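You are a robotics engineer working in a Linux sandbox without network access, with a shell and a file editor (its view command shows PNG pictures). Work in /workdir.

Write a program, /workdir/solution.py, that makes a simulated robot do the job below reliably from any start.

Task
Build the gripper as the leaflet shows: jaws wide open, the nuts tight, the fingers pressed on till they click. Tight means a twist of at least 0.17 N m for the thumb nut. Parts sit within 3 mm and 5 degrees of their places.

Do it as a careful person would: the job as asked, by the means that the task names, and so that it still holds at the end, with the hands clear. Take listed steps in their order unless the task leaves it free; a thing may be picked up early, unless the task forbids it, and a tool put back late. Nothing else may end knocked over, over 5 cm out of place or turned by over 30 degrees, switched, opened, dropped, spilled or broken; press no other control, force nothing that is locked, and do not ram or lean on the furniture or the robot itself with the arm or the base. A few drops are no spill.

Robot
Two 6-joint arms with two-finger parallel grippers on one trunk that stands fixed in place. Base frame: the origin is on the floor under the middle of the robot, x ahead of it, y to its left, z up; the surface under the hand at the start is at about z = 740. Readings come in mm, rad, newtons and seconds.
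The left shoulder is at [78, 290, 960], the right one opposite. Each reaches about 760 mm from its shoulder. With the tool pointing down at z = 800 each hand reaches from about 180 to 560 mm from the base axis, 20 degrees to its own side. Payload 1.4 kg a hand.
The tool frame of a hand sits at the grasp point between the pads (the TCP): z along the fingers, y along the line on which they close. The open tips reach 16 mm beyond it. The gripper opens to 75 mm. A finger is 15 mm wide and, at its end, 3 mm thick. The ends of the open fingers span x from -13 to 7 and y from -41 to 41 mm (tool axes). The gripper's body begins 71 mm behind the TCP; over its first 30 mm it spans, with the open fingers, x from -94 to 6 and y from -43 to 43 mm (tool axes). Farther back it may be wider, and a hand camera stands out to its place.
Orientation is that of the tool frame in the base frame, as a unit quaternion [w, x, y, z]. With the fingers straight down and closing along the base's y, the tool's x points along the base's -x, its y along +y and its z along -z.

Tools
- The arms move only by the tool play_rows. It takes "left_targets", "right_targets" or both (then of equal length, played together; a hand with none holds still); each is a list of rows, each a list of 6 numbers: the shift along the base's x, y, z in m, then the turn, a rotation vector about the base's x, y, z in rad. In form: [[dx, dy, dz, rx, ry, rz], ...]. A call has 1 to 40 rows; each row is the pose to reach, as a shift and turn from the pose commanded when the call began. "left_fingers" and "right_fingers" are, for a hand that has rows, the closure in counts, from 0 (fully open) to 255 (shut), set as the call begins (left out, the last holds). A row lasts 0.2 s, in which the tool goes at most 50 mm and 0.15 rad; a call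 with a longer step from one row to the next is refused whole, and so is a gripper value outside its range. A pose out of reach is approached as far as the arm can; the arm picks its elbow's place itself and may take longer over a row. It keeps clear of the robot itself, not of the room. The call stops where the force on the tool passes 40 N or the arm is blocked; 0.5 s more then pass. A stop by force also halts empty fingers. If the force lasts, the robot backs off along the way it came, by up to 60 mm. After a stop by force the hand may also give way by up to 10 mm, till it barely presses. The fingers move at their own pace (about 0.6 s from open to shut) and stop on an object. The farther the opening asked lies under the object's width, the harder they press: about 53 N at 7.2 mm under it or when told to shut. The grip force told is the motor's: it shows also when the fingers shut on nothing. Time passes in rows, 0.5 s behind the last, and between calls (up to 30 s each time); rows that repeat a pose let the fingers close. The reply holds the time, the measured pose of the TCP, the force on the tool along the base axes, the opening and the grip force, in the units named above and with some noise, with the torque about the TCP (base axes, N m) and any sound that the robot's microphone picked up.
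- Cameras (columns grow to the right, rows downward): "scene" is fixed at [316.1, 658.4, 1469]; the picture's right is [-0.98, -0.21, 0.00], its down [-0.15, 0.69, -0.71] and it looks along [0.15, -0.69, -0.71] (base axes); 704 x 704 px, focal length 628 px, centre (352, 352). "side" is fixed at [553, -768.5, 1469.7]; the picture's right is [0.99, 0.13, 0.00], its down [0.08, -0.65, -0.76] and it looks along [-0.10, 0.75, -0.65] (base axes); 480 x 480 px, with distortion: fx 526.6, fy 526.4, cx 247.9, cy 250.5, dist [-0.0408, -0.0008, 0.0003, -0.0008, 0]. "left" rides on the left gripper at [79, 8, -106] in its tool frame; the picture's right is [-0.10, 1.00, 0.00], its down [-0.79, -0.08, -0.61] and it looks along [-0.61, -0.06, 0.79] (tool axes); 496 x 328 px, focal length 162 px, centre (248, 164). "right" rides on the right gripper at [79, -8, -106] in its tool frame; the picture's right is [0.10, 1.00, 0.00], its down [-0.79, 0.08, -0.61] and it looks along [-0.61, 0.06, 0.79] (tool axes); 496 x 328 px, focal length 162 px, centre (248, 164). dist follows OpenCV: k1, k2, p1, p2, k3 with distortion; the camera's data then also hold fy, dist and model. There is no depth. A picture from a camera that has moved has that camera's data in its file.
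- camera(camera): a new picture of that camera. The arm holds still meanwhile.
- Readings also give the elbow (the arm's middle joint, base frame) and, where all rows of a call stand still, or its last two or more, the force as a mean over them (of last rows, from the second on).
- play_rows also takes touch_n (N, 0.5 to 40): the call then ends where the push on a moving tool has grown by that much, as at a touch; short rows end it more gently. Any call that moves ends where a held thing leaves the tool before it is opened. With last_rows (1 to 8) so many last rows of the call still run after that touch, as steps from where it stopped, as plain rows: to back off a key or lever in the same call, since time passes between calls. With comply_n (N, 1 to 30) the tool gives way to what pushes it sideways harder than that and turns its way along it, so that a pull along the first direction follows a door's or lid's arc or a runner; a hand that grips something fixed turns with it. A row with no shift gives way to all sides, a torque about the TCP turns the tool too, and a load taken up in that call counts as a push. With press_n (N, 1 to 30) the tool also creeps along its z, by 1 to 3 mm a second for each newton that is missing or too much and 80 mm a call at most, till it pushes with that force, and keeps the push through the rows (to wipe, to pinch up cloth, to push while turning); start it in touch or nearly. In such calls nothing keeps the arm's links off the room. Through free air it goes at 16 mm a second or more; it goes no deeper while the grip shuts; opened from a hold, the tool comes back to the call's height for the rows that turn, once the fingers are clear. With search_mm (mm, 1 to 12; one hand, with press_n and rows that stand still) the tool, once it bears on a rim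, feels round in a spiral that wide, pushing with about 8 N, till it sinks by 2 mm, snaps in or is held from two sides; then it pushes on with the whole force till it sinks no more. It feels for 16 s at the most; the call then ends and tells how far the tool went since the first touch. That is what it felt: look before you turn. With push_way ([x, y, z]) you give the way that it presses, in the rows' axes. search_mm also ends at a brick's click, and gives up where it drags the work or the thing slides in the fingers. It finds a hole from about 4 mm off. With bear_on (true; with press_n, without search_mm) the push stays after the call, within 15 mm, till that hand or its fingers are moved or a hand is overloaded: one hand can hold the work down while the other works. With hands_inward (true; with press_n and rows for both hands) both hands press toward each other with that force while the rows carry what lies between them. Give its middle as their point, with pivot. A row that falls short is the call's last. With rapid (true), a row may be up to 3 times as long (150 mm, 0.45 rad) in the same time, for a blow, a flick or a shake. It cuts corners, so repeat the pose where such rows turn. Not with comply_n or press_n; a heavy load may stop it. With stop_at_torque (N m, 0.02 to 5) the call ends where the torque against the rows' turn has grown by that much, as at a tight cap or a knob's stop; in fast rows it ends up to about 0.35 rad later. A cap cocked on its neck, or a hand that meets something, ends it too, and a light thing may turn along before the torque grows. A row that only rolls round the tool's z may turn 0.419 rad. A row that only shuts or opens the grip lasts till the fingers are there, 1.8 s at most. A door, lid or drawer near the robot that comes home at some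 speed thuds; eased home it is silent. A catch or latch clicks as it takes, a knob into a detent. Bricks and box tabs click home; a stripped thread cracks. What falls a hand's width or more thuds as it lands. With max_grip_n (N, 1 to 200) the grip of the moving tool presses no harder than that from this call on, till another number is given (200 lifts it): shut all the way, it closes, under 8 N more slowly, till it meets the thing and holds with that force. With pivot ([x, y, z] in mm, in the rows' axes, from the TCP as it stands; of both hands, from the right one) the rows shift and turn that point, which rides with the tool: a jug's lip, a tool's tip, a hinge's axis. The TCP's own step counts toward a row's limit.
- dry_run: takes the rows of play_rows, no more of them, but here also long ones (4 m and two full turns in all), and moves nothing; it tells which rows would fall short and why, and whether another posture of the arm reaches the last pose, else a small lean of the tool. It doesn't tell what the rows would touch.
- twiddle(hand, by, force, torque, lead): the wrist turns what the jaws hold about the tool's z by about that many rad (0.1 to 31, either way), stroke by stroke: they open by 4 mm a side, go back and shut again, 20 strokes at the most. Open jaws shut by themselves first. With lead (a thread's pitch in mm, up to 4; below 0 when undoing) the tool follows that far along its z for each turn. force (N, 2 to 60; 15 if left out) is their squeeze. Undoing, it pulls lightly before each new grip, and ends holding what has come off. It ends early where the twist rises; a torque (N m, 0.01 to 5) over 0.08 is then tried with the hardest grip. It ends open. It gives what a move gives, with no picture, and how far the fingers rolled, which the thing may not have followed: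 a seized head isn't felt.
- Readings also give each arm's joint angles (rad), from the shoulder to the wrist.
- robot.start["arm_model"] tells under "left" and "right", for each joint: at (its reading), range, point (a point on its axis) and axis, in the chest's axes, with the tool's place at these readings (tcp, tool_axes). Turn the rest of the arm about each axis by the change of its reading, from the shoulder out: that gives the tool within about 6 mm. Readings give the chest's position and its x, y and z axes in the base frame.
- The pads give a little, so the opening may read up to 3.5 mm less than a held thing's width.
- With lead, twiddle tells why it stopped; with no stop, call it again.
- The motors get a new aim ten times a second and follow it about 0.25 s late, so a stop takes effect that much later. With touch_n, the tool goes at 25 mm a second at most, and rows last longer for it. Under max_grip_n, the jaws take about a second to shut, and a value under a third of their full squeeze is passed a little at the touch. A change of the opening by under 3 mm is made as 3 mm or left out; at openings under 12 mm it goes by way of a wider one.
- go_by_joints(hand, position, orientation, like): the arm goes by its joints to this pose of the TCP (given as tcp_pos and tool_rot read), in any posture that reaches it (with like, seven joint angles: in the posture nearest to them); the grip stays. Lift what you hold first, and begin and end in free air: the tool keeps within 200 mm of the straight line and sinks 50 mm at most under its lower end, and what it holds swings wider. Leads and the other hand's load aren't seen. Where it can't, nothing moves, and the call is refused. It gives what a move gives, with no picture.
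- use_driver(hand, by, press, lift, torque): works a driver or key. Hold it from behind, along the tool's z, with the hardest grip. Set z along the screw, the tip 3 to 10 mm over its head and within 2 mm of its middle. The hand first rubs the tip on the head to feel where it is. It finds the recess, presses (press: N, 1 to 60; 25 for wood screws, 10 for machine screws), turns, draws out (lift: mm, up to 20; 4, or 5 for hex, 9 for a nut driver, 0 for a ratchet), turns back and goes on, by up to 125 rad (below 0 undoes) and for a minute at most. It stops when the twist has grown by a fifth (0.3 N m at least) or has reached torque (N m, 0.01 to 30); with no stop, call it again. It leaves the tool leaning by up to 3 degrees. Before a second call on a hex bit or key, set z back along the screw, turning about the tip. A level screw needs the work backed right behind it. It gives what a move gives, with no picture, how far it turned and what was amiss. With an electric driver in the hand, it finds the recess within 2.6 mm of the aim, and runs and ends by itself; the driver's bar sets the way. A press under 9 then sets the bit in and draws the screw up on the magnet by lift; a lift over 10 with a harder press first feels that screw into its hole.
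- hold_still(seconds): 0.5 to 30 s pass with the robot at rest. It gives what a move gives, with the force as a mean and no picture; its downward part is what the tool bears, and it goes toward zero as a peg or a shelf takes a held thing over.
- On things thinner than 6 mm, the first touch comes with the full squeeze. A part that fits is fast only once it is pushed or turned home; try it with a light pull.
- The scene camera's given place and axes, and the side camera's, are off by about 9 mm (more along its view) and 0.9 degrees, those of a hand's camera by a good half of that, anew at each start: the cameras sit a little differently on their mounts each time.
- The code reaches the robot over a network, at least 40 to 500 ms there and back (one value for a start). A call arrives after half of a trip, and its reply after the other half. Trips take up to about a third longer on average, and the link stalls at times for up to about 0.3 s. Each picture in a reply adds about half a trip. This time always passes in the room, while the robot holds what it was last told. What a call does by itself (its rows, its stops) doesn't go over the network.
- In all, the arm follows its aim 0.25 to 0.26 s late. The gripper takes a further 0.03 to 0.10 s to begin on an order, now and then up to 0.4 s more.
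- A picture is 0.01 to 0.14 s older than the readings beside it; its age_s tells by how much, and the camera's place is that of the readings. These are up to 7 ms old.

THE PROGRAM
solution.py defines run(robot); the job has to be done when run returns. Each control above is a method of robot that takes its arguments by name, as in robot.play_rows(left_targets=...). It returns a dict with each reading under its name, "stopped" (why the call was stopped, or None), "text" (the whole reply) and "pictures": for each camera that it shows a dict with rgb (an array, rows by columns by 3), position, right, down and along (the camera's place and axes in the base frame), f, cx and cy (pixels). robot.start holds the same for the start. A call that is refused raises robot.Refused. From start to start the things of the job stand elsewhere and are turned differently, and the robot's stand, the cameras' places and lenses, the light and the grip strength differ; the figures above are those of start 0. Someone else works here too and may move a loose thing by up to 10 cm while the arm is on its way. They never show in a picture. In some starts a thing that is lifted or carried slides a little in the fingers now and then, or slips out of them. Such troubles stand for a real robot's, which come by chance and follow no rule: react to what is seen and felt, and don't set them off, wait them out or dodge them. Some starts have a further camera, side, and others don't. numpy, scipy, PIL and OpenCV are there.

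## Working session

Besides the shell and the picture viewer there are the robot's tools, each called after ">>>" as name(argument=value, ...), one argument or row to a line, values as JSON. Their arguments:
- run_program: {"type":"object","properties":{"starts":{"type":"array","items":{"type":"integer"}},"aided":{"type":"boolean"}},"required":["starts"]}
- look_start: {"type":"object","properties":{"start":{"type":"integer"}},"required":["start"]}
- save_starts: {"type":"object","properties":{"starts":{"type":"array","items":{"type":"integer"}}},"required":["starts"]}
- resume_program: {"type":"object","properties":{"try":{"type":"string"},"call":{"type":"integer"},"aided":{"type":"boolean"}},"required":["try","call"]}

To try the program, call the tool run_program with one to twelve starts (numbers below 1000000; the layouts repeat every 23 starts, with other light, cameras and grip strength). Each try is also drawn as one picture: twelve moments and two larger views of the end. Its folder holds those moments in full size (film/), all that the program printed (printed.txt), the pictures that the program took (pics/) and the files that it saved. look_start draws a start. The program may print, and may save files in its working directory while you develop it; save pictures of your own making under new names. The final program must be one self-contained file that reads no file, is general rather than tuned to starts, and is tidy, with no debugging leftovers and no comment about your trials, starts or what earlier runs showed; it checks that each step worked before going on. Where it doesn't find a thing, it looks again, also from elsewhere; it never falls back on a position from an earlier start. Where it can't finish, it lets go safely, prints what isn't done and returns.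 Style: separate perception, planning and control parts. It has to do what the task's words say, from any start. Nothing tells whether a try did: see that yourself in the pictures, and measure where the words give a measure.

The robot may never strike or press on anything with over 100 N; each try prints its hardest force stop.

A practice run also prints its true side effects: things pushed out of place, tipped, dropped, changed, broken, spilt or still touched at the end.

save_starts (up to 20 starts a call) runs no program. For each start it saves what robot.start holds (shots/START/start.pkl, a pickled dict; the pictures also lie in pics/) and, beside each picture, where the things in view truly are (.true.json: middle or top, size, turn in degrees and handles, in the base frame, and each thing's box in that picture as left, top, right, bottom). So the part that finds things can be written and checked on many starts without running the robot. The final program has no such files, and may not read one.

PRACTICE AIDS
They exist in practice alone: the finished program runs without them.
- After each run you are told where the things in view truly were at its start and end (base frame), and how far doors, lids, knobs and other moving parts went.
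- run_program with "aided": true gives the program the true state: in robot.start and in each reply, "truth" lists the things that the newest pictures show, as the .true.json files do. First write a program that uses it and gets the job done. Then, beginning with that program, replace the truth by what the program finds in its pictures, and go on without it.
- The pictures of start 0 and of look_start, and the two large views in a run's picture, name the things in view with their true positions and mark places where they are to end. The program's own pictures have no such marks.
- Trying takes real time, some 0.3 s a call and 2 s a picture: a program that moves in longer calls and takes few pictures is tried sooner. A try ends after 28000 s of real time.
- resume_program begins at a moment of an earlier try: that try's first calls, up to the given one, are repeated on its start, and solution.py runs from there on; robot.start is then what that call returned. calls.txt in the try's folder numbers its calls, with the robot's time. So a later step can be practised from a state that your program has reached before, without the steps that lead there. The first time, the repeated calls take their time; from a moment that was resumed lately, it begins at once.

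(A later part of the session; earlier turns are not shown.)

```bash
cd /workdir && cat src/75_fitting.py exp/rig.py fake.py t33.py dev.py tools.py
```

```text
# ======================================================================================
# Control, part 3: fitting parts to the palm.
# ======================================================================================

# Height over its seat at which a part first needs to be in line, and at which it is clear of everything.
ENTRY = {"wheel": (11.8, 30), "pinion": (13.5, 18), "rack": (12, 17), "keeper": (15.6, 20), "nut": (9.0, 14), "finger": (14.9, 19), "pad": (22.8, 27)}
DITHER = [(0, 0), (0, 0), (0.9, 0), (-0.9, 0), (0, 0.9), (0, -0.9)]
STROKE, THREAD_PITCH = 1.8, 1.0
NUT_TWIST = 0.27  # N m; the task asks for 0.17


class Fitter(Handler):
    def aim(self, place):
        """Look at the held part and its place. Gives the palm's pose and the place as it suits the parts around it."""
        world, load = self.world, self.load
        picture = load.arm.picture()
        palm = self.see_palm(load.arm, picture)
        self.see_load(picture)
        keep("both", picture, arm=load.arm.name, bodies=[("palm", palm), (load.part.kind, load.body()[1])] + [(p.kind, palm @ p.pose) for p in world.fitted])
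        kind = load.part.kind
        if kind == "rack":
            mate = ([part for part in world.fitted if part.kind == "rack"] or [part for part in world.fitted if part.kind == "pinion"])[0]
            found = world.see_fitted(picture, palm, mate, [load.body()]).pose
            x = travel_of(found) if mate.kind == "rack" else 6.3 + wrap(2.7 - 15 * wrap(heading(found[:, 0]), 30 * DEG), TOOTH_PITCH)
            log("rack x", x)
            place = pose((min(x, RACK_STOP - 0.7) * np.sign(place[1, 3]), *place[1:3, 3]), place[:3, :3])
        elif kind in BEARERS:
            bearer, offset = BEARERS[kind]
            host = min((part for part in world.fitted if part.kind == bearer), key=lambda part: gap(part.pose @ offset, place))
            fit = world.see_fitted(picture, palm, host, [load.body()])
            if fit.good(0.3):
                place, host.pose = fit.pose @ inverse(host.pose) @ place, fit.pose
        return palm, place

    def height_over(self, seat):
        return (inverse(seat) @ self.load.body()[1])[2, 3]

    def peck(self, place):
        """Come down on the place, looking anew after each miss, until the held part has entered. Gives the place and its seat."""
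        load, arm = self.load, self.load.arm
        entry, clear = ENTRY[load.part.kind]
        depth = 1.7 if load.part.kind == "nut" else 3.5
        self.hover(arm, raised(load.tool_for(self.world.palm @ place), clear + 5))
        palm, place = self.aim(place)
        for dither in DITHER:
            seat = palm @ place
            above = load.tool_for(raised(shifted(seat, (*dither, 0)), entry))
            self.check(arm.land(above, clear - entry, beyond=arm.overtravel()), arm)
            log("peck", displacement(place, inverse(palm) @ load.body()[1]) * (1, 1, 1, 57, 57, 57), arm.force)
            if self.height_over(seat) > entry - 6:
                palm, place = self.aim(place)
                log("seen", displacement(place, inverse(palm) @ load.body()[1]) * (1, 1, 1, 57, 57, 57))
            if self.height_over(palm @ place) < entry - depth:
                return place, palm @ place
        raise Trouble(f"the {load.part.kind} did not enter")

    def lower(self, seat, push):
        """Bring the held part straight down to its seat with a push of so many N. Tells how far above it ends."""
        arm = self.load.arm
        path = arm.line(raised(arm.tool(), -max(self.height_over(seat), 0)), step=5)
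        pushes = list(np.linspace(arm.pushing or 4, push, len(path) + 1)) + [push]
        self.check(arm.follow(path + path[-1:] * 2, pushes=pushes), arm)
        log("lowered", push, displacement(seat, self.load.body()[1]) * (1, 1, 1, 57, 57, 57), arm.force)
        return self.height_over(seat)

    def insert(self, place):
        """Fit the held part at a place in the palm's frame."""
        load, arm, part = self.load, self.load.arm, self.load.part
        if part.kind == "nut":
            copies = np.array([place @ turn for turn in SYMMETRIES["nut"]])
            place = copies[np.nanargmin(np.abs(arm.solve(load.tool_for(self.world.palm @ copies))[:, 5] + STROKE - 0.2))]
        place, seat = self.peck(place)
        if part.kind == "nut":
            self.turn_nut(load.body()[1][:3, 3], arm.tool(), STROKE - arm.joints[5], 6)
        elif part.kind in BEARERS:
            self.press_home(seat)
        elif all(self.lower(seat, push) > 2.5 for push in (6, 11)):
            raise Trouble(f"the {part.kind} did not go all the way down")
        part.pose = place
        self.world.fitted.append(part)
        if part.kind == "rack" and not self.world.open_places("rack"):
            self.push_out(part)
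        if part.kind == "nut":
            self.load = None
            self.screw(arm, part)
        else:
            self.let_go()
        self.verify(arm, part)

    def press_home(self, seat):
        arm, part = self.load.arm, self.load.part
        self.lower(seat, 6)
        joints = arm.solve(raised(arm.tool(), -max(self.height_over(seat), 0)))
        for force in (12, 16, 20, 24, 28):
            done = arm.push(force, joints)
            log("press", force, displacement(seat, self.load.body()[1]) * (1, 1, 1, 57, 57, 57), arm.force, arm.heard)
            if arm.heard:
                part.fast = True
                return
            if not done or gap(seat, self.load.body()[1]) > 7:
                break
        part.fast = part.kind == "pad" and self.height_over(seat) < 2
        if not part.fast:
            raise Trouble(f"the {part.kind} did not click")

    def push_out(self, rack):
        """With the jaws on a rack or on what it bears: slide it to its stop."""
        arm, palm = self.load.arm, self.world.palm
        way = palm[:3, 0] * np.sign(rack.pose[1, 3]) * (RACK_STOP + 1.5 - travel_of(rack.pose))
        arm.push(0)
        path = arm.line(shifted(arm.tool(), way), step=1.5)
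        self.check(arm.follow(path + path[-1:]), arm)
        for each in self.world.fitted:
            if each.kind == "rack":
                self.world.slide_rack(each, RACK_STOP - 0.3)

    def turn_nut(self, centre, start, angle, push, **options):
        """Turn the tool from `start` clockwise about the vertical through `centre`, quickly but for both ends."""
        arm = self.arms[int(self.turning.side < 0)]
        count = 3 + int(abs(angle) / 0.2)
        shares = np.linspace(0, 1, count + 1)[1:]
        shares = shares - 0.1 * np.sin(2 * math.pi * shares)
        path = arm.reachable([pose(centre, rot_z(-angle * share)) @ pose(-centre) @ start for share in shares])
        return arm.follow(path + path[-1:], pushes=[push] * (len(path) + 1), rapid=True, **options)


# ---------------------------------------------------------------- development only
import pickle, time, traceback
np.set_printoptions(precision=2, suppress=True, linewidth=200)
LOG = []
NOW = [0.0]
def log(*a):
    print("%4.0f" % NOW[0], *[round(float(x), 2) if isinstance(x, (float, np.floating)) else x for x in a], flush=True)
class Spy:
    def __init__(s, robot):
        s.r, s.start, s.Refused, s.truth, s.n = robot, robot.start, robot.Refused, robot.start.get("truth"), 0
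    def __getattr__(s, name):
        def call(**kw):
            t0 = time.time(); o = getattr(s.r, name)(**kw)
            s.n += 1
            if name != 'camera': s.last = o
            NOW[0] = o.get("time_s", NOW[0])
            if o.get("truth"): s.truth = o["truth"]
            LOG.append(dict(name=name, kw=kw, o={k: v for k, v in o.items() if k != "pictures"}, n=s.n, t0=t0, t1=time.time()))
            if o.get("stopped"): log("STOP", name, o["stopped"])
            extra = [k for k in o if k not in KEYS and not k.startswith(("left", "right", "stop"))]
            if extra: log("call", s.n, name, str({k: o[k] for k in extra})[:250])
            return o
        return call
KEYS = {"arm_model", "stopped", "text", "time_s", "chest position", "chest axes", "truth", "pictures", "taken"}
NAME = {'guide wheel': 'wheel', 'pinion': 'pinion', 'toothed rack': 'rack', 'keeper strip': 'keeper', 'thumb nut': 'nut', 'gripper finger': 'finger', 'finger pad': 'pad', 'gripper palm': 'palm'}
SHOTS = []
def keep(tag, picture, **kw):
    SHOTS.append(dict(tag=tag, rgb=picture.rgb.astype(np.uint8), camera=picture.camera, f=picture.f, cx=picture.centre[0] + .5, cy=picture.centre[1] + .5, free=np.packbits(picture.free), time=NOW[0], **kw))
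def dump():
    pickle.dump(dict(log=LOG, shots=SHOTS), open("log.pkl", "wb"))
def checkpoint(H, robot, **kw):
    for a in H.arms: a.robot = None
    H.robot = None
    shapes = {}
    for p in H.world.loose + H.world.fitted + ([H.load.part] if H.load else []): p.shape = None
    import copyreg
    pickle.dump(flat(H) | kw, open("state%d.pkl" % robot.n, "wb"))
    for p in H.world.loose + H.world.fitted + ([H.load.part] if H.load else []): p.shape = SHAPES[p.kind]
    for a in H.arms: a.robot = robot
    H.robot = robot
    log("checkpoint", robot.n)
def flat(H):
    W = H.world
    return dict(arms=[dict(vars(a)) for a in H.arms], cal=(W.calibration.state, W.calibration.covariance), loose=[dict(vars(p)) for p in W.loose], fitted=[dict(vars(p)) for p in W.fitted],
                load=H.load and (dict(vars(H.load.part)), H.load.pose, H.load.width))
def restore(robot, name):
    D = pickle.load(open(name, "rb"))
    def part(d):
        p = Part.__new__(Part); vars(p).update(d); p.shape = SHAPES[p.kind]; return p
    H = Handler.__new__(Handler); H.robot = robot; H.arms = []
    for d in D["arms"]:
        a = Arm.__new__(Arm); vars(a).update(d); a.robot = robot; H.arms.append(a)
    H.world = W = World(H.arms); W.calibration.state, W.calibration.covariance = D["cal"]
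    W.loose, W.fitted = [part(d) for d in D["loose"]], [part(d) for d in D["fitted"]]
    H.load = D["load"] and Load(part(D["load"][0]), *D["load"][1:])
    robot.n = int(name.split("state")[-1][:-4])
    return H
"""A crude stand-in for the robot: ideal motion, pictures from the start; only to catch coding slips."""
import pickle,sys,numpy as np,importlib.util,os
sys.path.insert(0,'/workdir');sys.path.insert(0,'/workdir/exp')
import base
from truth import things
class Fake:
    class Refused(Exception): pass
    def __init__(s,i):
        s.start=pickle.load(open(f'/workdir/shots/{i}/start.pkl','rb'));s.start['truth']=things(i,'/workdir/shots');s.o=dict(s.start);s.T={h:base.readT(s.o,h) for h in base.SH};s.t=0
    def rep(s):
        for h,T in s.T.items(): s.o[h+'_joint angles']=base.raw(h,base.ik(h,T));s.o[h+'_tcp_pos']=list(T[:3,3])
        s.o['time_s']=s.t;s.o['stopped']=None;return {k:v for k,v in s.o.items() if k!='pictures'}
    def go_by_joints(s,hand,position,orientation): s.T[hand]=base.pose(base.quat(orientation),position);return s.rep()
    def camera(s,camera): return dict(pictures=s.start['pictures'])
    def play_rows(s,**k):
        for h in s.T:
            if h+'_targets' in k:
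                r=np.array(k[h+'_targets'][-1]);T=s.T[h];s.T[h]=base.pose(base.expm(r[3:])@T[:3,:3],T[:3,3]+1000*r[:3]);s.t+=.5+.2*len(k[h+'_targets'])
                if h+'_fingers' in k: s.o[h+'_grip_width']=max(20,75*(1-k[h+'_fingers']/255))
        return s.rep()
if __name__=='__main__':
    sp=importlib.util.spec_from_file_location('s','/workdir/solution.py');m=importlib.util.module_from_spec(sp);sp.loader.exec_module(m)
    os.makedirs('/tmp/f',exist_ok=True);os.chdir('/tmp/f');m.run(Fake(int(sys.argv[1])))
# offline planner walk-through on saved layouts
from dev import *
import time,fake
def tilt(T): return round(math.degrees(math.acos(-T[2,2]*.99999)))
for i in map(int,sys.argv[1:]):
    r=fake.Fake(i);arms=[Arm(r,n) for n in SIDES];W=World(arms);t0=time.time();out=[]
    for k,p in pickle.load(open(f'v/lay{i}.pkl','rb')):
        if k=='palm': W.calibration.move_palm(p)
        else: W.loose.append(Part(k,p if k!='keeper' else raised(p,749-p[2,3])))
    for p in W.loose: p.pose=p.rest()[1]
    K=[p for p in W.loose if p.kind=='keeper'];W.stand=pose((*(K[0].pose[:2,3]+K[1].pose[:2,3])/2,740),K[0].pose[:3,:3])
    palm=Part('palm',W.palm)
    for n,(site,blk) in enumerate(sites(W)):
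        if gap(site,W.palm)<1: out.append('stay');break
        T=Terrain([b for b in W.bodies(palm) if not any(b[1] is p.pose for p in blk)])
        m=best_move(arms,T,palm,Goals([site,site@HALF_TURN]))
        if m:
            out.append(f'site#{n}{site[:2,3]}{heading(site[:,0])/DEG:.0f} {m.arm.name[0]}{tilt(m.start@m.grip.tool)}')
            for p in blk:
                mm=best_move(arms,Terrain(W.bodies(p)),p,Goals(resting_places(Terrain(W.bodies(p)+[(PALM,site)]),p.kind,[p.rest()[0]]).reshape(-1,4,4)))
                out.append('~'+p.kind[:3]+('' if mm else 'FAIL'))
                if mm: p.pose=mm.goal
            W.calibration.move_palm(site);break
    for kind in COUNTS:
        n=0
        while W.open_places(kind) and n<14:
            n+=1;seats=[W.palm@s for s in W.open_places(kind)];move=None
            parts=sorted((p for p in W.loose if p.kind==kind),key=lambda p:min(norm(p.middle()-shoulder(s)) for s in(1,-1))-1000*getattr(p,'relayed',0))
            for part in parts:
                T=Terrain(W.bodies(part))
                for goals in stages(arms,T,kind,seats):
                    move=best_move(arms,T,part,goals)
                    if move: break
                if move: break
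            if not move:
                if not parts: out.append('none '+kind);break
                part=parts[0];d=plan_drag(arms,Terrain(W.bodies(part)),part)
                if not d:
                    T=Terrain(W.bodies(part));out.append(f'NO {kind} {part.middle()} stages {len(list(stages(arms,T,kind,seats)))} {[s[:2,3] for s in seats]}');break
                tip=apply(d.tool,JAW_TIP);out.append(f'DRAG{kind[:3]}[t{tilt(d.tool)} r{d.arm.solve(d.tool)[5]/DEG:.0f} b{norm((tip-part.middle())[:2]):.0f} z{tip[2]-740:.0f}]');part.pose=shifted(part.pose,d.shift*.9);continue
            out.append(f"{kind[0]}{'' if goals.final else '>'}{move.arm.name[0].upper()}{tilt(move.start@move.grip.tool)}"+('' if goals.final else f'/{tilt(move.goal@move.grip.tool)}'))
            if goals.final: W.loose.remove(part);part.pose=inverse(W.palm)@move.goal;W.fitted.append(part)
            else: part.pose=move.goal;part.relayed=1
    print(i,' '.join(out),'%.0fs'%(time.time()-t0),flush=True)
import glob,pickle,json,sys
def source(upto='99',skip=()):
    return ''.join(open(f).read() for f in sorted(glob.glob('/workdir/src/[0-9]*.py')) if f.split('/')[-1][:2]<=upto and f.split('/')[-1][:2] not in skip)
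for _f in sorted(glob.glob('/workdir/src/[0-9]*.py')): exec(compile(open(_f).read(),_f,'exec'))
np.set_printoptions(precision=2,suppress=True,linewidth=200)
def log(*a): print(*a)
import tools
from tools import sheet,bright,pics
def given(p): return pose(p['position'],np.array([p['right'],p['down'],p['along']]).T)
def draw(pic,bodies,others=(),fx=4,box=None,pad=12,creases=True,gamma=.7):
    o=Outline(pic,bodies,others,creases)
    if box is None:
        px=np.concatenate([pic.project(apply(f,s.corners)) for s,f in bodies])
        H,W=pic.free.shape
        x0,y0=np.clip(px.min(0)-pad,0,[W-20,H-20]).astype(int);x1,y1=np.clip(px.max(0)+pad,[x0+20,y0+20],[W,H]).astype(int)
    else: x0,y0,x1,y1=box
    if fx>50: fx=fx/max(x1-x0,y1-y0)
    im=cv2.resize(bright(pic.rgb[y0:y1,x0:x1],gamma),None,fx=fx,fy=fx,interpolation=cv2.INTER_CUBIC)
    for p,c in zip(o.pixels,o.contour):
        u=((p-[x0,y0]+.5)*fx-.5)*16
        cv2.circle(im,(int(u[0]),int(u[1])),18,(255,255,255) if c else (0,0,255),-1,cv2.LINE_AA,4)
    return im
def shots(run):
    D=pickle.load(open(f'runs/{run}/log.pkl','rb'));out=[]
    for s in D['shots']:
        p=Picture(s,s['camera']);p.free=np.unpackbits(s['free'])[:p.free.size].reshape(p.free.shape);s['pic']=p;out.append(s)
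    return out
def calls(run): return pickle.load(open(f'runs/{run}/log.pkl','rb'))['log']
SH_=dict(SHAPES,palm=PALM)
import sys;sys.path.insert(0,'/workdir/exp')
from base import *
import glob,json
def sheet(ims,cols,name='v/a.png',fx=1,labels=None):
    out=[]
    for k,im in enumerate(ims):
        im=np.ascontiguousarray(im)
        if fx!=1: im=cv2.resize(im,None,fx=fx,fy=fx,interpolation=cv2.INTER_CUBIC if fx>1 else cv2.INTER_AREA)
        else: im=im.copy()
        cv2.putText(im,str(labels[k] if labels else k),(3,14),0,.5,(255,255,0),1);out.append(im)
    H=max(i.shape[0] for i in out);W=max(i.shape[1] for i in out)
    out=[np.pad(i,((0,H-i.shape[0]),(0,W-i.shape[1]),(0,0))) for i in out]
    while len(out)%cols: out.append(out[0]*0)
    cv2.imwrite(name,np.vstack([np.hstack(out[r:r+cols]) for r in range(0,len(out),cols)])[:,:,::-1])
def pics(run):
    L=pickle.load(open(f'runs/{run}/log.pkl','rb'));out=[]
    for e in L:
        if e['kind']=='pic':
            p=dict(e['o']['pictures'][e['cam']]);p.update({k:v for k,v in e.items() if k not in('o',)});p['truth']=e['o'].get('truth');out.append(p)
    return out
def bright(im,g=.7): return (255*(im/255.)**g).astype(np.uint8)
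```

View /workdir/v/leaflet.png

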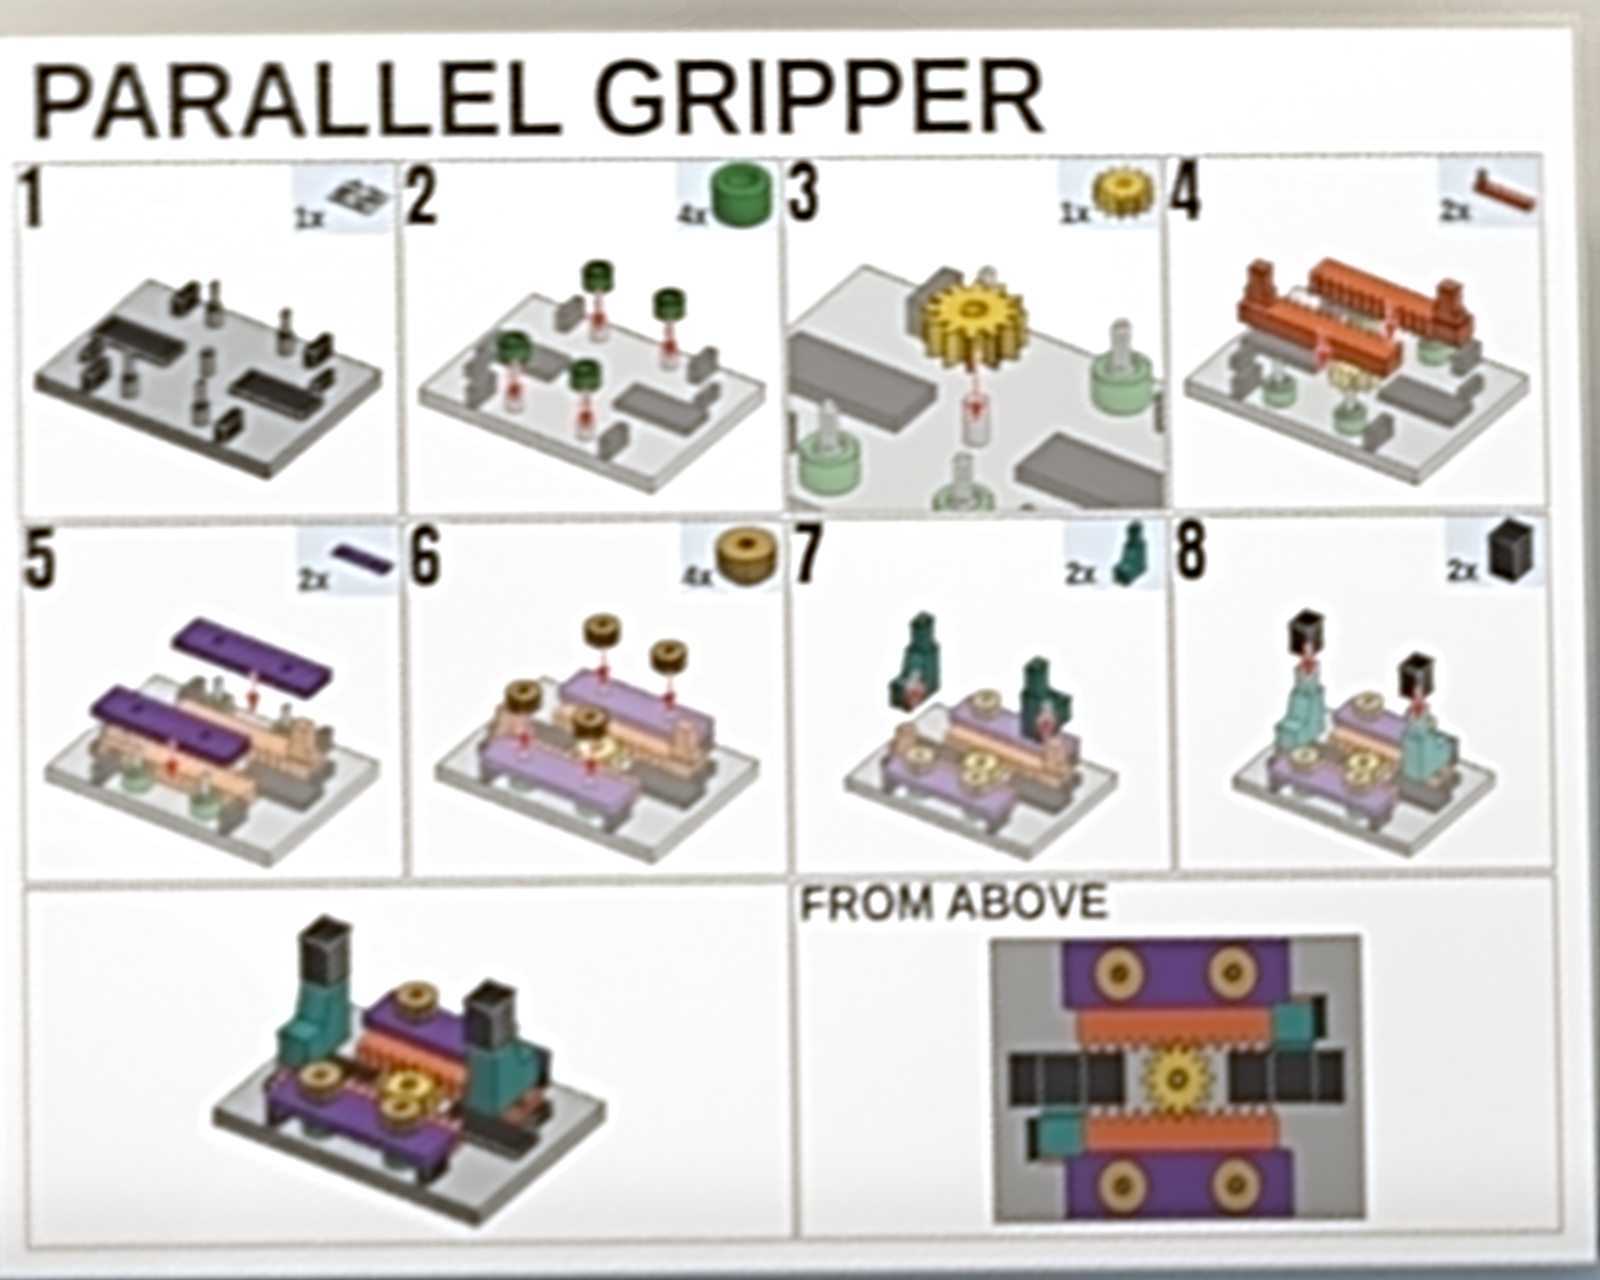

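View /workdir/start0/pics/000_scene.png

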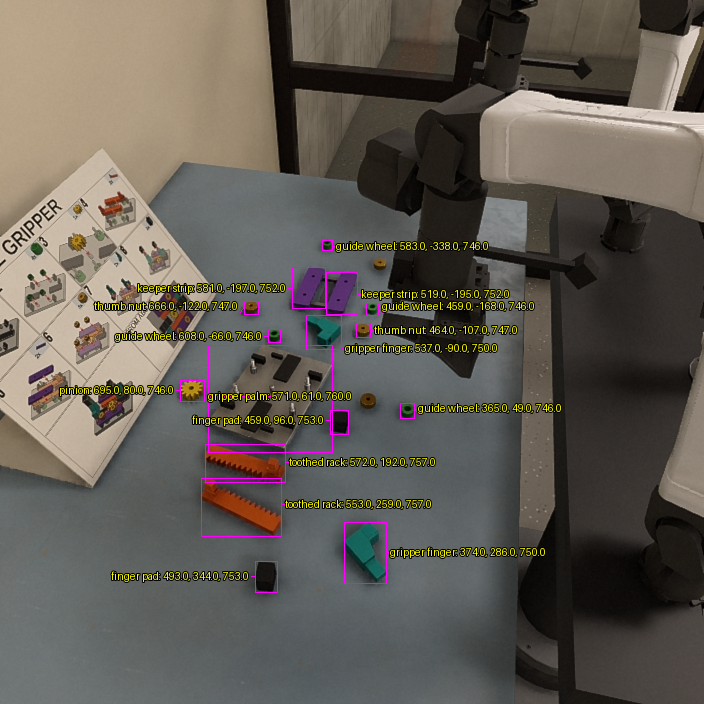

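```bash
cd /workdir && ls exp runs && cat exp/e5.py && cat t15.py && cat t34.py && cat truth.py
```

```text
exp:
base.py
e1.py
e2.py
e3.py
e4.py
e5.py
e6.py
rig.py

runs:
003_start0
004_start0
005_start11
005_start12
005_start5
006_start1
006_start2
006_start7
007_start1
007_start7
008_start1
008_start7
009_start3
010_start22
010_start3
011_start3
012_start3
013_start3
014_start3
015_start3
016_start3
017_start3
RESUME = '/workdir/runs/014_start3/state186.pkl'
def setup(robot):
    H = Handler(robot); W = H.world
    for t in robot.truth:
        k = NAME.get(t['name'])
        at = pose((*t['centre'][:2], 0), rot_z(t['yaw'] * DEG))
        if k == 'palm': W.calibration.move_palm(raised(at, TABLE_Z))
        elif k and k != 'finger': W.loose.append(Part(k, at @ RESTS[k][0][0]))
    for arm in H.arms:
        H.park(arm)
        arm.mount, a = fit_mount(arm); log('mount', a)
    data = robot.camera(camera='scene')['pictures']['scene']; pic = Picture(data, camera_pose(data)); keep('scene', pic)
    f = find_palm(pic, W.assembly()); shift = (W.palm - f.pose)[:3, 3] * (1, 1, 0)
    for k, r, fit in find_parts(pic, [(PALM, f.pose)], ['finger', 'nut', 'pinion']):
        p = Part(k, shifted(fit.pose, shift), r)
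        if all(norm((p.middle() - q.middle())[:2]) > 20 for q in W.loose): W.loose.append(p); log('found', k, r, p.middle())
    for arm in H.arms:
        H.calibrate(arm); log(arm.errors * np.r_[[1000] * 6, 1, 1, 1, 57, 57, 57], W.calibration.state[:3])
    return H
RACK = pose((8.5, 24.5, DECK), rot_z(math.pi)); FINGER = pose((-46, 12.5, 20)); PAD = pose((0, 12, 38.2))
def slots(W, kind):
    S = {'wheel': [pose((x, y, DECK)) for x, y in STUDS], 'pinion': [pose((0, 0, DECK), rot_z(2 * DEG))], 'rack': [RACK, HALF_TURN @ RACK],
         'keeper': [pose((0, s * STUDS[0][1], 24.7)) for s in (1, -1)], 'nut': [pose((x, y, 30.7)) for x, y in STUDS],
         'finger': [p.pose @ FINGER for p in W.fitted if p.kind == 'rack'], 'pad': [p.pose @ PAD for p in W.fitted if p.kind == 'finger']}[kind]
    return [s for s in S if all(p.kind != kind or gap(p.pose, s) > 15 for p in W.fitted)]
STEEP = dict(wheel=30, pinion=30, rack=20, keeper=20, nut=1, finger=10, pad=15)
def run(robot):
    try: main(Spy(robot))
    except Exception: traceback.print_exc(file=__import__('sys').stdout)
    dump()
def see_host(H, palm, picture, kind, slot):
    W = H.world; hk = {'rack': 'pinion', 'finger': 'rack', 'pad': 'finger'}.get(kind)
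    if not hk: return slot
    host = min((p for p in W.fitted if p.kind == hk), key=lambda p: gap(p.pose @ (FINGER if kind == 'finger' else np.eye(4)), slot))
    doubt = {'pinion': spread(.15, (.1, .1, 8)), 'rack': spread((3, .4, .2), (.3, .2, .3)), 'finger': spread((2, .7, .7), (1, 1, 1))}[hk]
    others = [(PALM, palm)] + [(p.shape, palm @ p.pose) for p in W.fitted if p is not host] + [(H.load.part.shape, picture.hand[-1][1] @ H.load.pose)]
    fit = fit_pose(picture, [(host.shape, np.eye(4))], palm @ host.pose, doubt, others, search=14 * (hk == 'rack'), reaches=(4, 3, 2), tries=3)
    log('host', hk, fit.agreement, fit.samples, untwist(inverse(palm @ host.pose) @ fit.pose) * (1, 1, 1, 57, 57, 57))
    old, host.pose = host.pose, inverse(palm) @ fit.pose
    if kind == 'rack':
        x = 5.4 + wrap(9.0 - 15 * wrap(heading(host.pose[:, 0]), 30 * DEG) - 5.4, TOOTH_PITCH); log('rack x', x)
        return pose((x * np.sign(slot[1, 3]), *slot[1:3, 3]), slot[:3, :3])
    return host.pose @ inverse(old) @ slot
def insert(H, arm, slot):
    W = H.world; part = H.load.part; kind = part.kind
    entry, clear = ENTRY[kind]; U = (1, 1, 1, 57, 57, 57)
    if kind == 'nut':
        slot = min((slot @ t for t in SYMMETRIES[kind]), key=lambda s: abs(np.nan_to_num(arm.solve(W.palm @ s @ inverse(H.load.pose))[5], nan=9) + 1.6)); entry = 9
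        H.see_load(arm, arm.picture())
    H.hover(arm, raised(W.palm @ slot @ inverse(H.load.pose), clear + 5))
    palm, picture = H.see_both(arm); slot = see_host(H, palm, picture, kind, slot)
    rel = lambda: displacement(slot, inverse(palm) @ arm.tool() @ H.load.pose) * U
    for attempt in range(3 if kind == 'nut' else 4):
        arm.land(raised(palm @ slot @ inverse(H.load.pose), entry), clear - entry, beyond=arm.overtravel())
        log('peck', rel(), arm.force)
        if rel()[2] < entry - 3.5:
            path = arm.line(raised(arm.tool(), -rel()[2] - arm.overtravel()), step=6); arm.follow(path + path[-1:] * 2)
            log('seated', rel(), arm.force)
            if rel()[2] < 2.5 or kind in ('finger', 'pad', 'nut'): break
        palm, picture = H.see_both(arm); log('seen', rel())
        if kind == 'nut' and rel()[2] < entry - 1.2: break
        slot = see_host(H, palm, picture, kind, slot)
    if kind == 'nut':
        checkpoint(H, H.robot)
        def spin(angle, push, **kw):
            T = arm.tool(); c = (T @ H.load.pose)[:3, 3]; n = 1 + int(abs(angle) / .135)
            path = arm.reachable([pose(c - UP * a / 6.28 * (push > 0), rot_z(-a)) @ pose(-c) @ T for a in np.linspace(0, angle, n + 1)[1:]])
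            arm.follow(path + path[-1:], pushes=[push] * (len(path) + 1), **kw); log('spin', angle, rel(), arm.force, arm.torque, arm.opening, arm.joints[5])
        for i in range(3):
            spin(1.6, 6); spin(1.6, 6); arm.set_jaws(34); keep('tw', arm.picture(), arm=arm.name, bodies=[('palm', palm)])
            spin(-3.2, 0); arm.set_jaws(0); log('shut', arm.opening, rel())
        checkpoint(H, H.robot)
        for by in (6, 12, 31, 31):
            o = H.robot.twiddle(hand=arm.name, by=by, lead=1.0, torque=0.22); arm.read(o); arm.guess_command()
            log('twiddle', by, rel(), arm.force, arm.torque, arm.opening, arm.joints[5]); keep('tw', arm.picture(), arm=arm.name, bodies=[('palm', palm)])
            if arm.stopped: break
        H.load.width = 24
    if kind in ('finger', 'pad'):
        for force in (12, 16, 20, 24, 28):
            arm.press(force); log('press', force, rel(), arm.force)
            if 'heard' in H.robot.last: break
    part.pose = slot; W.fitted.append(part)
    H.let_go(arm)
def nut_test(H):
    W = H.world; arm = H.arms[1]; U = (1, 1, 1, 57, 57, 57); part = H.load.part
    c = (arm.tool() @ H.load.pose)[:3, 3]; slot = min(slots(W, 'nut'), key=lambda s: norm((W.palm @ s)[:2, 3] - c[:2]))
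    c = (W.palm @ slot)[:3, 3]; height = [4.7]
    def at(roll, z): return tool_at(arm.side, c + UP * (z + 15.6 + 7), 0, roll) @ pose((1.0, 0, 0))
    def truth():
        arm.picture(); return [(x['centre'], x['yaw']) for x in H.robot.truth if x['name'] == 'gripper palm' or x['name'] == 'thumb nut' and x['centre'][2] > 760]
    def grip(a, push, force):
        path = arm.reachable([at(a, max(0, height[0]))] * 7)
        arm.follow(path, 0, pushes=[0] * 4 + [push] * 3, max_grip_n=force)
    def stroke(a, b, push=0, step=.135, **kw):
        rolls = np.r_[np.linspace(a, b, 2 + int((b - a) / step))[1:], b]
        path = arm.reachable([at(r, max(0, height[0] - (r - a) / 6.28)) for r in rolls]); height[0] -= (b - a) / 6.28
        ok = arm.follow(path, pushes=[push] * len(path), **kw)
        log('fwd', b, displacement(at(b, max(0, height[0])), arm.tool()) * U, arm.force, arm.torque, 'lag', 1000 * (backward(arm.side, arm.command) - arm.joints)[5], arm.opening, H.robot.last['right_finger_force'])
        return ok
    def back(b, a):
        arm.set_jaws(31); arm.get_in_step()
        path = arm.reachable([at(r, max(0, height[0])) for r in np.r_[np.linspace(b, a, 2 + int((b - a) / .25)), a]])
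        arm.follow(path, rapid=True); log('back', displacement(at(a, max(0, height[0])), arm.tool()) * U, truth())
    def roll(): return wrap(heading(at(0, 0)[:, 0]) - heading(arm.tool()[:, 0]))
    back(-1.8, -1.8)
    for i in range(12):
        grip(-1.8, 8, 20)
        if not stroke(-1.8, 1.8, 8, stop_at_torque=.15):
            arm.in_step = False; log('roll', roll(), truth())
            if i > 5: break
        back(roll(), -1.8)
    checkpoint(H, H.robot); back(roll(), -1.0); a = -1.0
    for push, n, force in ((15, 8, 20), (20, 14, 200)):
        grip(a, push, force)
        for i in range(n):
            stroke(a, a + .04, push, .02); a += .04
            if i % 2: log(truth())
    back(a, a)
    part.pose = slot; W.fitted.append(part); H.load.width = 26; H.let_go(arm)
    for a in H.arms: a.in_step = False
def main(robot):
    H = restore(robot, RESUME) if RESUME else setup(robot); W = H.world
    if H.load: nut_test(H)
    for p in W.fitted:
        if p.kind == 'keeper': p.pose[2, 3] = 24.7
    for kind in ('wheel', 'pinion', 'rack', 'keeper', 'nut', 'finger', 'pad'):
        if slots(W, kind): checkpoint(H, robot)
        while len(slots(W, kind)) > 3 * (kind == 'nut'):
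            t0 = time.time()
            goals = [W.palm @ s @ S for s in slots(W, kind) for S in SYMMETRIES[kind]]
            for part in sorted((p for p in W.loose if p.kind == kind), key=lambda p: min(norm(p.middle() - shoulder(s)) for s in (1, -1)) - 1000 * getattr(p, 'relayed', 0)):
                T = H.terrain(part)
                move = best_move(H.arms, T, kind, [part.pose @ S for S in SYMMETRIES[kind]], goals, STEEP[kind] * DEG); direct = np.isfinite(move.cost)
                if not direct: move = plan_relay(H.arms, T, part, goals, STEEP[kind] * DEG)
                if np.isfinite(move.cost): break
            else: log('no plan', kind); break
            arm = move.arm; tilt = lambda f: round(math.degrees(math.acos(-(f @ move.grip.tool)[2, 2] * .99999)))
            log('==', kind, arm.name, 'direct' if direct else 'relay', move.cost, 'tilt', tilt(move.start), tilt(move.goal), 'w', move.grip.width, 'cpu', time.time() - t0)
            slot = inverse(W.palm) @ move.goal
            H.pick(part, move)
            if direct: insert(H, arm, slot)
            else: H.put_down(arm, move.goal); part.relayed = 1
from dev import *
import time
from truth import things
NAME={'guide wheel':'wheel','pinion':'pinion','toothed rack':'rack','keeper strip':'keeper','thumb nut':'nut','gripper finger':'finger','finger pad':'pad'}
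out={}
for i in map(int,sys.argv[1:]):
    s=pickle.load(open(f'shots/{i}/start.pkl','rb'));p=s['pictures']['scene'];pic=Picture(p,given(p));t0=time.time()
    f=find_palm(pic,[(PALM,np.eye(4))]);t1=time.time();tr=things(i)
    tp=[t for t in tr if t['name']=='gripper palm'][0];e=f.pose[:2,3]-tp['centre'][:2]
    F=find_parts(pic,[(PALM,f.pose)] if f.good() else [],COUNTS)
    msg=[];C=[apply(x.pose,SHAPES[k].middle) for k,_,x in F];used=set()
    for t in tr:
        if t['name'] in NAME:
            m=[j for j,(k,_,x) in enumerate(F) if k==NAME[t['name']] and norm(C[j][:2]-t['centre'][:2])<30]
            if not m: msg.append('miss '+NAME[t['name']]+str(pic.project(np.array(t['centre'])).astype(int)))
            used|=set(m)
    for j,(k,r,x) in enumerate(F):
        if j not in used and k!='nut': msg.append(f'extra {k}{pic.project(C[j]).astype(int)}')
        if r>(k=='finger'): msg.append(f'rest {k}{r}')
    print(i,'palm %.2f'%f.agreement,e.round(),'nuts',sum(k=='nut' for k,_,_ in F),'min ag %.2f'%min(x.agreement for _,_,x in F),msg,'t %.1f %.1f'%(t1-t0,time.time()-t1))
    pickle.dump((f,F),open(f'v/det{i}.pkl','wb'))
from dev import *
S=[s for s in shots('017_start3') if s['tag']=='both']
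ims=[]
for s in (S[0],S[1]):
    pic=s['pic'];B=[(SH_[k],f) for k,f in s['bodies']]
    ims.append(draw(pic,B[1:],B[:1],fx=3.4,box=(130,10,370,200),creases=False))
sheet(ims,2)
import json, glob, numpy as np
def things(i, folder='shots'):
    out=[]
    for f in sorted(glob.glob(f'{folder}/{i}/pics/000_*.true.json')):
        for t in json.load(open(f))['things']:
            if not any(o['name']==t['name'] and o['centre']==t['centre'] for o in out): out.append(t)
    return sorted(out,key=lambda t:t['name'])
```

```bash
cd /workdir && grep -E "fwd|STOP|roll|back" runs/017_start3/printed.txt | cut -c1-150 | head -70; tail -5 runs/017_start3/calls.txt | cut -c1-200; ls runs/017_start3
```

```text
 510 back [-0.38  2.18  4.2   0.3  -0.25  0.09] [([346.0, 68.0, 760.0], 115.0), ([293.0, 73.0, 782.0], -8.0)]
 520 fwd 1.8 [-1.04  0.65 -0.33  0.09 -0.19  0.89] [0.6 2.  6.1] [ 0.09 -0.01  0.05] lag 21.43 22.6 17.3
 526 back [ 0.02  2.09  1.49  0.51 -0.22 -0.23] [([346.0, 68.0, 760.0], 115.0), ([293.0, 73.0, 782.0], 164.0)]
 537 fwd 1.8 [-0.46  0.23 -1.63 -0.13 -0.07  0.7 ] [0.3 1.2 5.6] [0.07 0.04 0.09] lag 19.34 23.1 16.1
 543 back [ 3.87 -4.87  8.93 -0.71 -0.75 -1.49] [([346.0, 68.0, 760.0], 115.0), ([293.0, 73.0, 781.0], -14.0)]
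 553 fwd 1.8 [-1.13  1.14 -0.19  0.23 -0.2   0.79] [0.4 2.3 6. ] [0.07 0.01 0.04] lag 19.27 22.6 16.7
 559 back [ 0.8   1.88  2.34  0.45 -0.35 -0.45] [([346.0, 68.0, 760.0], 115.0), ([293.0, 74.0, 781.0], 165.0)]
 570 fwd 1.8 [-1.24  1.13 -0.89  0.2  -0.06  0.77] [1.  1.9 5.6] [0.   0.02 0.08] lag 19.42 22.9 16.7
 576 back [ 0.17  1.57  1.97  0.34 -0.12 -0.57] [([346.0, 68.0, 760.0], 115.0), ([293.0, 74.0, 780.0], -29.0)]
 586 fwd 1.8 [-1.36  0.81 -2.21  0.14 -0.08  0.78] [1.5 1.9 6.3] [ 0.11 -0.04  0.07] lag 19.41 22.6 15.9
 592 back [ 4.73 -6.2   9.16 -0.85 -0.92 -1.35] [([346.0, 68.0, 760.0], 115.0), ([293.0, 74.0, 779.0], 157.0)]
 602 fwd 1.8 [-1.6   1.86  2.91  0.52 -0.13  0.7 ] [1.  0.8 6.2] [ 0.04 -0.01  0.03] lag 17.35 22.9 16.7
 608 back [ 1.07  1.53  0.82  0.23 -0.31 -0.47] [([346.0, 69.0, 760.0], 114.0), ([293.0, 74.0, 779.0], -34.0)]
 619 fwd 1.8 [-1.06  1.   -2.06 -0.03 -0.13  0.93] [0.6 2.5 6.1] [0.12 0.01 0.07] lag 21.34 22.9 17.1
 625 back [-0.11  2.15  1.29  0.4  -0.05 -0.42] [([346.0, 69.0, 760.0], 115.0), ([293.0, 74.0, 778.0], 138.0)]
 635 fwd 1.8 [ 0.    0.57 -2.98 -0.19 -0.22  1.01] [0.6 1.9 4.8] [ 0.08 -0.05  0.06] lag 24.21 22.6 18.0
 641 back [ 0.67  2.04  1.37  0.35 -0.13 -0.59] [([346.0, 69.0, 760.0], 114.0), ([293.0, 74.0, 778.0], -44.0)]
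 651 STOP play_rows stopped in row 23 (right hand): the torque grew by the amount asked; the commanded pose is now the measured one
 651 fwd 1.8 [ 0.46  0.8  -2.48  0.42 -0.65 43.82] [-0.7 -0.4  0.5] [-0.1   0.03 -0.1 ] lag 0.0 22.6 16.3
 651 roll 1.03 [([346.0, 69.0, 760.0], 114.0), ([293.0, 74.0, 778.0], 164.0)]
 658 back [-0.27  0.71  1.55  0.17 -0.14 -0.53] [([346.0, 69.0, 760.0], 114.0), ([293.0, 74.0, 778.0], 164.0)]
 663 fwd -0.96 [-2.6   0.66 -6.25 -0.31  0.87  0.92] [-0.9  0.4 14.1] [0.02 0.   0.09] lag 27.14 23.1 18.7
 665 fwd -0.92 [-2.55  0.54 -8.33 -0.15  0.73  1.16] [-1.5 -1.1 12.8] [0.05 0.05 0.13] lag 30.82 22.9 17.5
 668 fwd -0.88 [-2.61  0.48 -8.39  0.01  0.67  1.06] [ 0.1 -0.1 12.5] [-0.12  0.1   0.21] lag 29.14 22.9 17.0
 670 fwd -0.84 [-2.53  0.51 -8.4  -0.21  0.67  1.23] [-0.5 -1.7 13.6] [0.03 0.07 0.19] lag 31.43 22.9 16.6
 672 fwd -0.8 [-2.65  0.55 -8.31 -0.31  0.73  1.22] [-1.5 -0.7 13.1] [-0.03  0.01  0.18] lag 30.85 22.9 17.3
 674 fwd -0.76 [-2.88  0.4  -8.1  -0.54  0.87  1.36] [-1.1 -1.5 11.4] [ 0.06 -0.04  0.21] lag 32.87 22.9 17.5
 676 fwd -0.72 [-2.89  0.39 -8.11 -0.34  0.66  1.83] [-0.8 -0.4 12.2] [-0.02  0.18  0.2 ] lag 39.91 22.9 17.5
 678 fwd -0.68 [-2.92  0.42 -8.15 -0.35  0.69  1.9 ] [-1.  -1.3 13.1] [0.07 0.03 0.28] lag 40.88 22.9 17.7
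 684 fwd -0.64 [-3.26  0.37 -9.07 -0.23  0.85  1.75] [-2.2 -0.3 18.2] [ 0.2  -0.17  0.3 ] lag 39.84 22.6 58.5
 685 fwd -0.6 [-3.36  0.53 -9.05 -0.58  0.98  1.72] [-1.1 -0.2 17. ] [0.16 0.04 0.25] lag 38.57 22.6 57.7
 688 fwd -0.56 [-3.37  0.43 -9.03 -0.47  0.89  2.16] [-0.4  0.7 17.6] [-0.09  0.16  0.31] lag 45.5 22.6 57.6
 690 fwd -0.52 [-3.37  0.6  -9.03 -0.7   0.94  1.87] [-2.   0.1 17. ] [0.11 0.1  0.27] lag 40.02 22.6 57.3
 692 fwd -0.48 [-3.38  0.37 -9.05 -0.43  0.79  2.66] [-0.5  2.6 18.1] [-0.23  0.3   0.33] lag 52.78 22.4 57.8
 694 fwd -0.44 [-3.09  0.39 -8.83 -0.29  0.71  2.74] [ 0.6  1.5 17.5] [-0.22  0.34  0.34] lag 54.42 22.4 57.5
 696 fwd -0.4 [-3.12  0.43 -8.78 -0.05  0.84  2.65] [ 0.   0.8 16.2] [-0.16  0.35  0.42] lag 54.18 22.4 57.6
 698 fwd -0.36 [-3.1   0.48 -8.89 -0.32  0.88  2.6 ] [-0.9 -1.6 17.1] [ 0.08 -0.12  0.39] lag 52.63 22.4 58.2
 700 fwd -0.32 [-3.09  0.5  -8.85 -0.39  0.85  2.85] [ 0.4 -0.5 17.5] [0.   0.15 0.4 ] lag 56.02 22.4 58.0
 702 fwd -0.28 [-3.08  0.57 -8.86 -0.53  0.93  2.4 ] [-0.5 -1.9 17.1] [0.26 0.11 0.43] lag 48.5 22.4 57.9
 704 fwd -0.24 [-3.08  0.4  -9.01 -0.54  0.96  2.47] [-0.8 -0.7 18.1] [0.16 0.16 0.45] lag 49.92 22.4 58.4
 706 fwd -0.2 [-2.36  0.79 -7.84 -0.25  0.83  2.94] [ 0.6  1.1 12.8] [-0.15  0.25  0.46] lag 58.24 22.4 57.7
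 708 fwd -0.16 [-2.54  0.6  -7.81 -0.28  0.73  3.2 ] [-0.1  0.8 10.7] [-0.16  0.13  0.45] lag 61.58 22.4 57.6
 710 fwd -0.12 [-2.52  0.6  -7.81 -0.13  0.58  3.31] [ 0.2  0.8 11.1] [-0.2   0.29  0.47] lag 62.96 22.4 57.8
 714 back [-0.38 -2.12 -0.7  -0.49  0.2  -0.3 ] [([346.0, 68.0, 760.0], 114.0), ([293.0, 74.0, 778.0], 118.0)]
 795 STOP play_rows stopped in row 2 (right hand): the force on the tool passed its limit at 40 N (the readings are from after the stop); the commande
326 856.4 s play_rows
327 859.5 s play_rows
328 862.6 s play_rows
329 864.4 s play_rows
330 866.1 s play_rows
calls.txt
film
film.png
log.pkl
pics
printed.txt
solution.py
state232.pkl
state276.pkl
state304.pkl
```

```bash
cd /workdir && df -h . | tail -1; du -sh runs; ls runs/017_start3/pics | head -8; ls runs/017_start3/pics | wc -l; du -sh runs/017_start3/pics; grep -n camera runs/017_start3/calls.txt | tail -3; ls runs/017_start3/pics | tail -4; head -3 runs/017_start3/calls.txt; cat runs/017_start3/pics/$(ls runs/017_start3/pics | grep json | head -1) | head -c 600
```

```text
/dev/vda        252G  2.3G   79G   3% /
297M	runs
236_right.json
236_right.png
241_right.json
241_right.png
247_right.json
247_right.png
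252_right.json
252_right.png
66
6.3M	runs/017_start3/pics
319:319 839.3 s camera
321:321 843.5 s camera
323:323 847.9 s camera
377_left.json
377_left.png
379_left.json
379_left.png
1 1.1 s go_by_joints
2 5.6 s play_rows
3 6.1 s camera
{"position": [365.0, 75.0, 917.8], "right": [-0.1545, -0.9871, -0.0431], "down": [-0.8005, 0.0995, 0.5909], "along": [-0.579, 0.1258, -0.8056], "f": 162.1, "cx": 248.0, "cy": 164.0, "age_s": 0.073}
```

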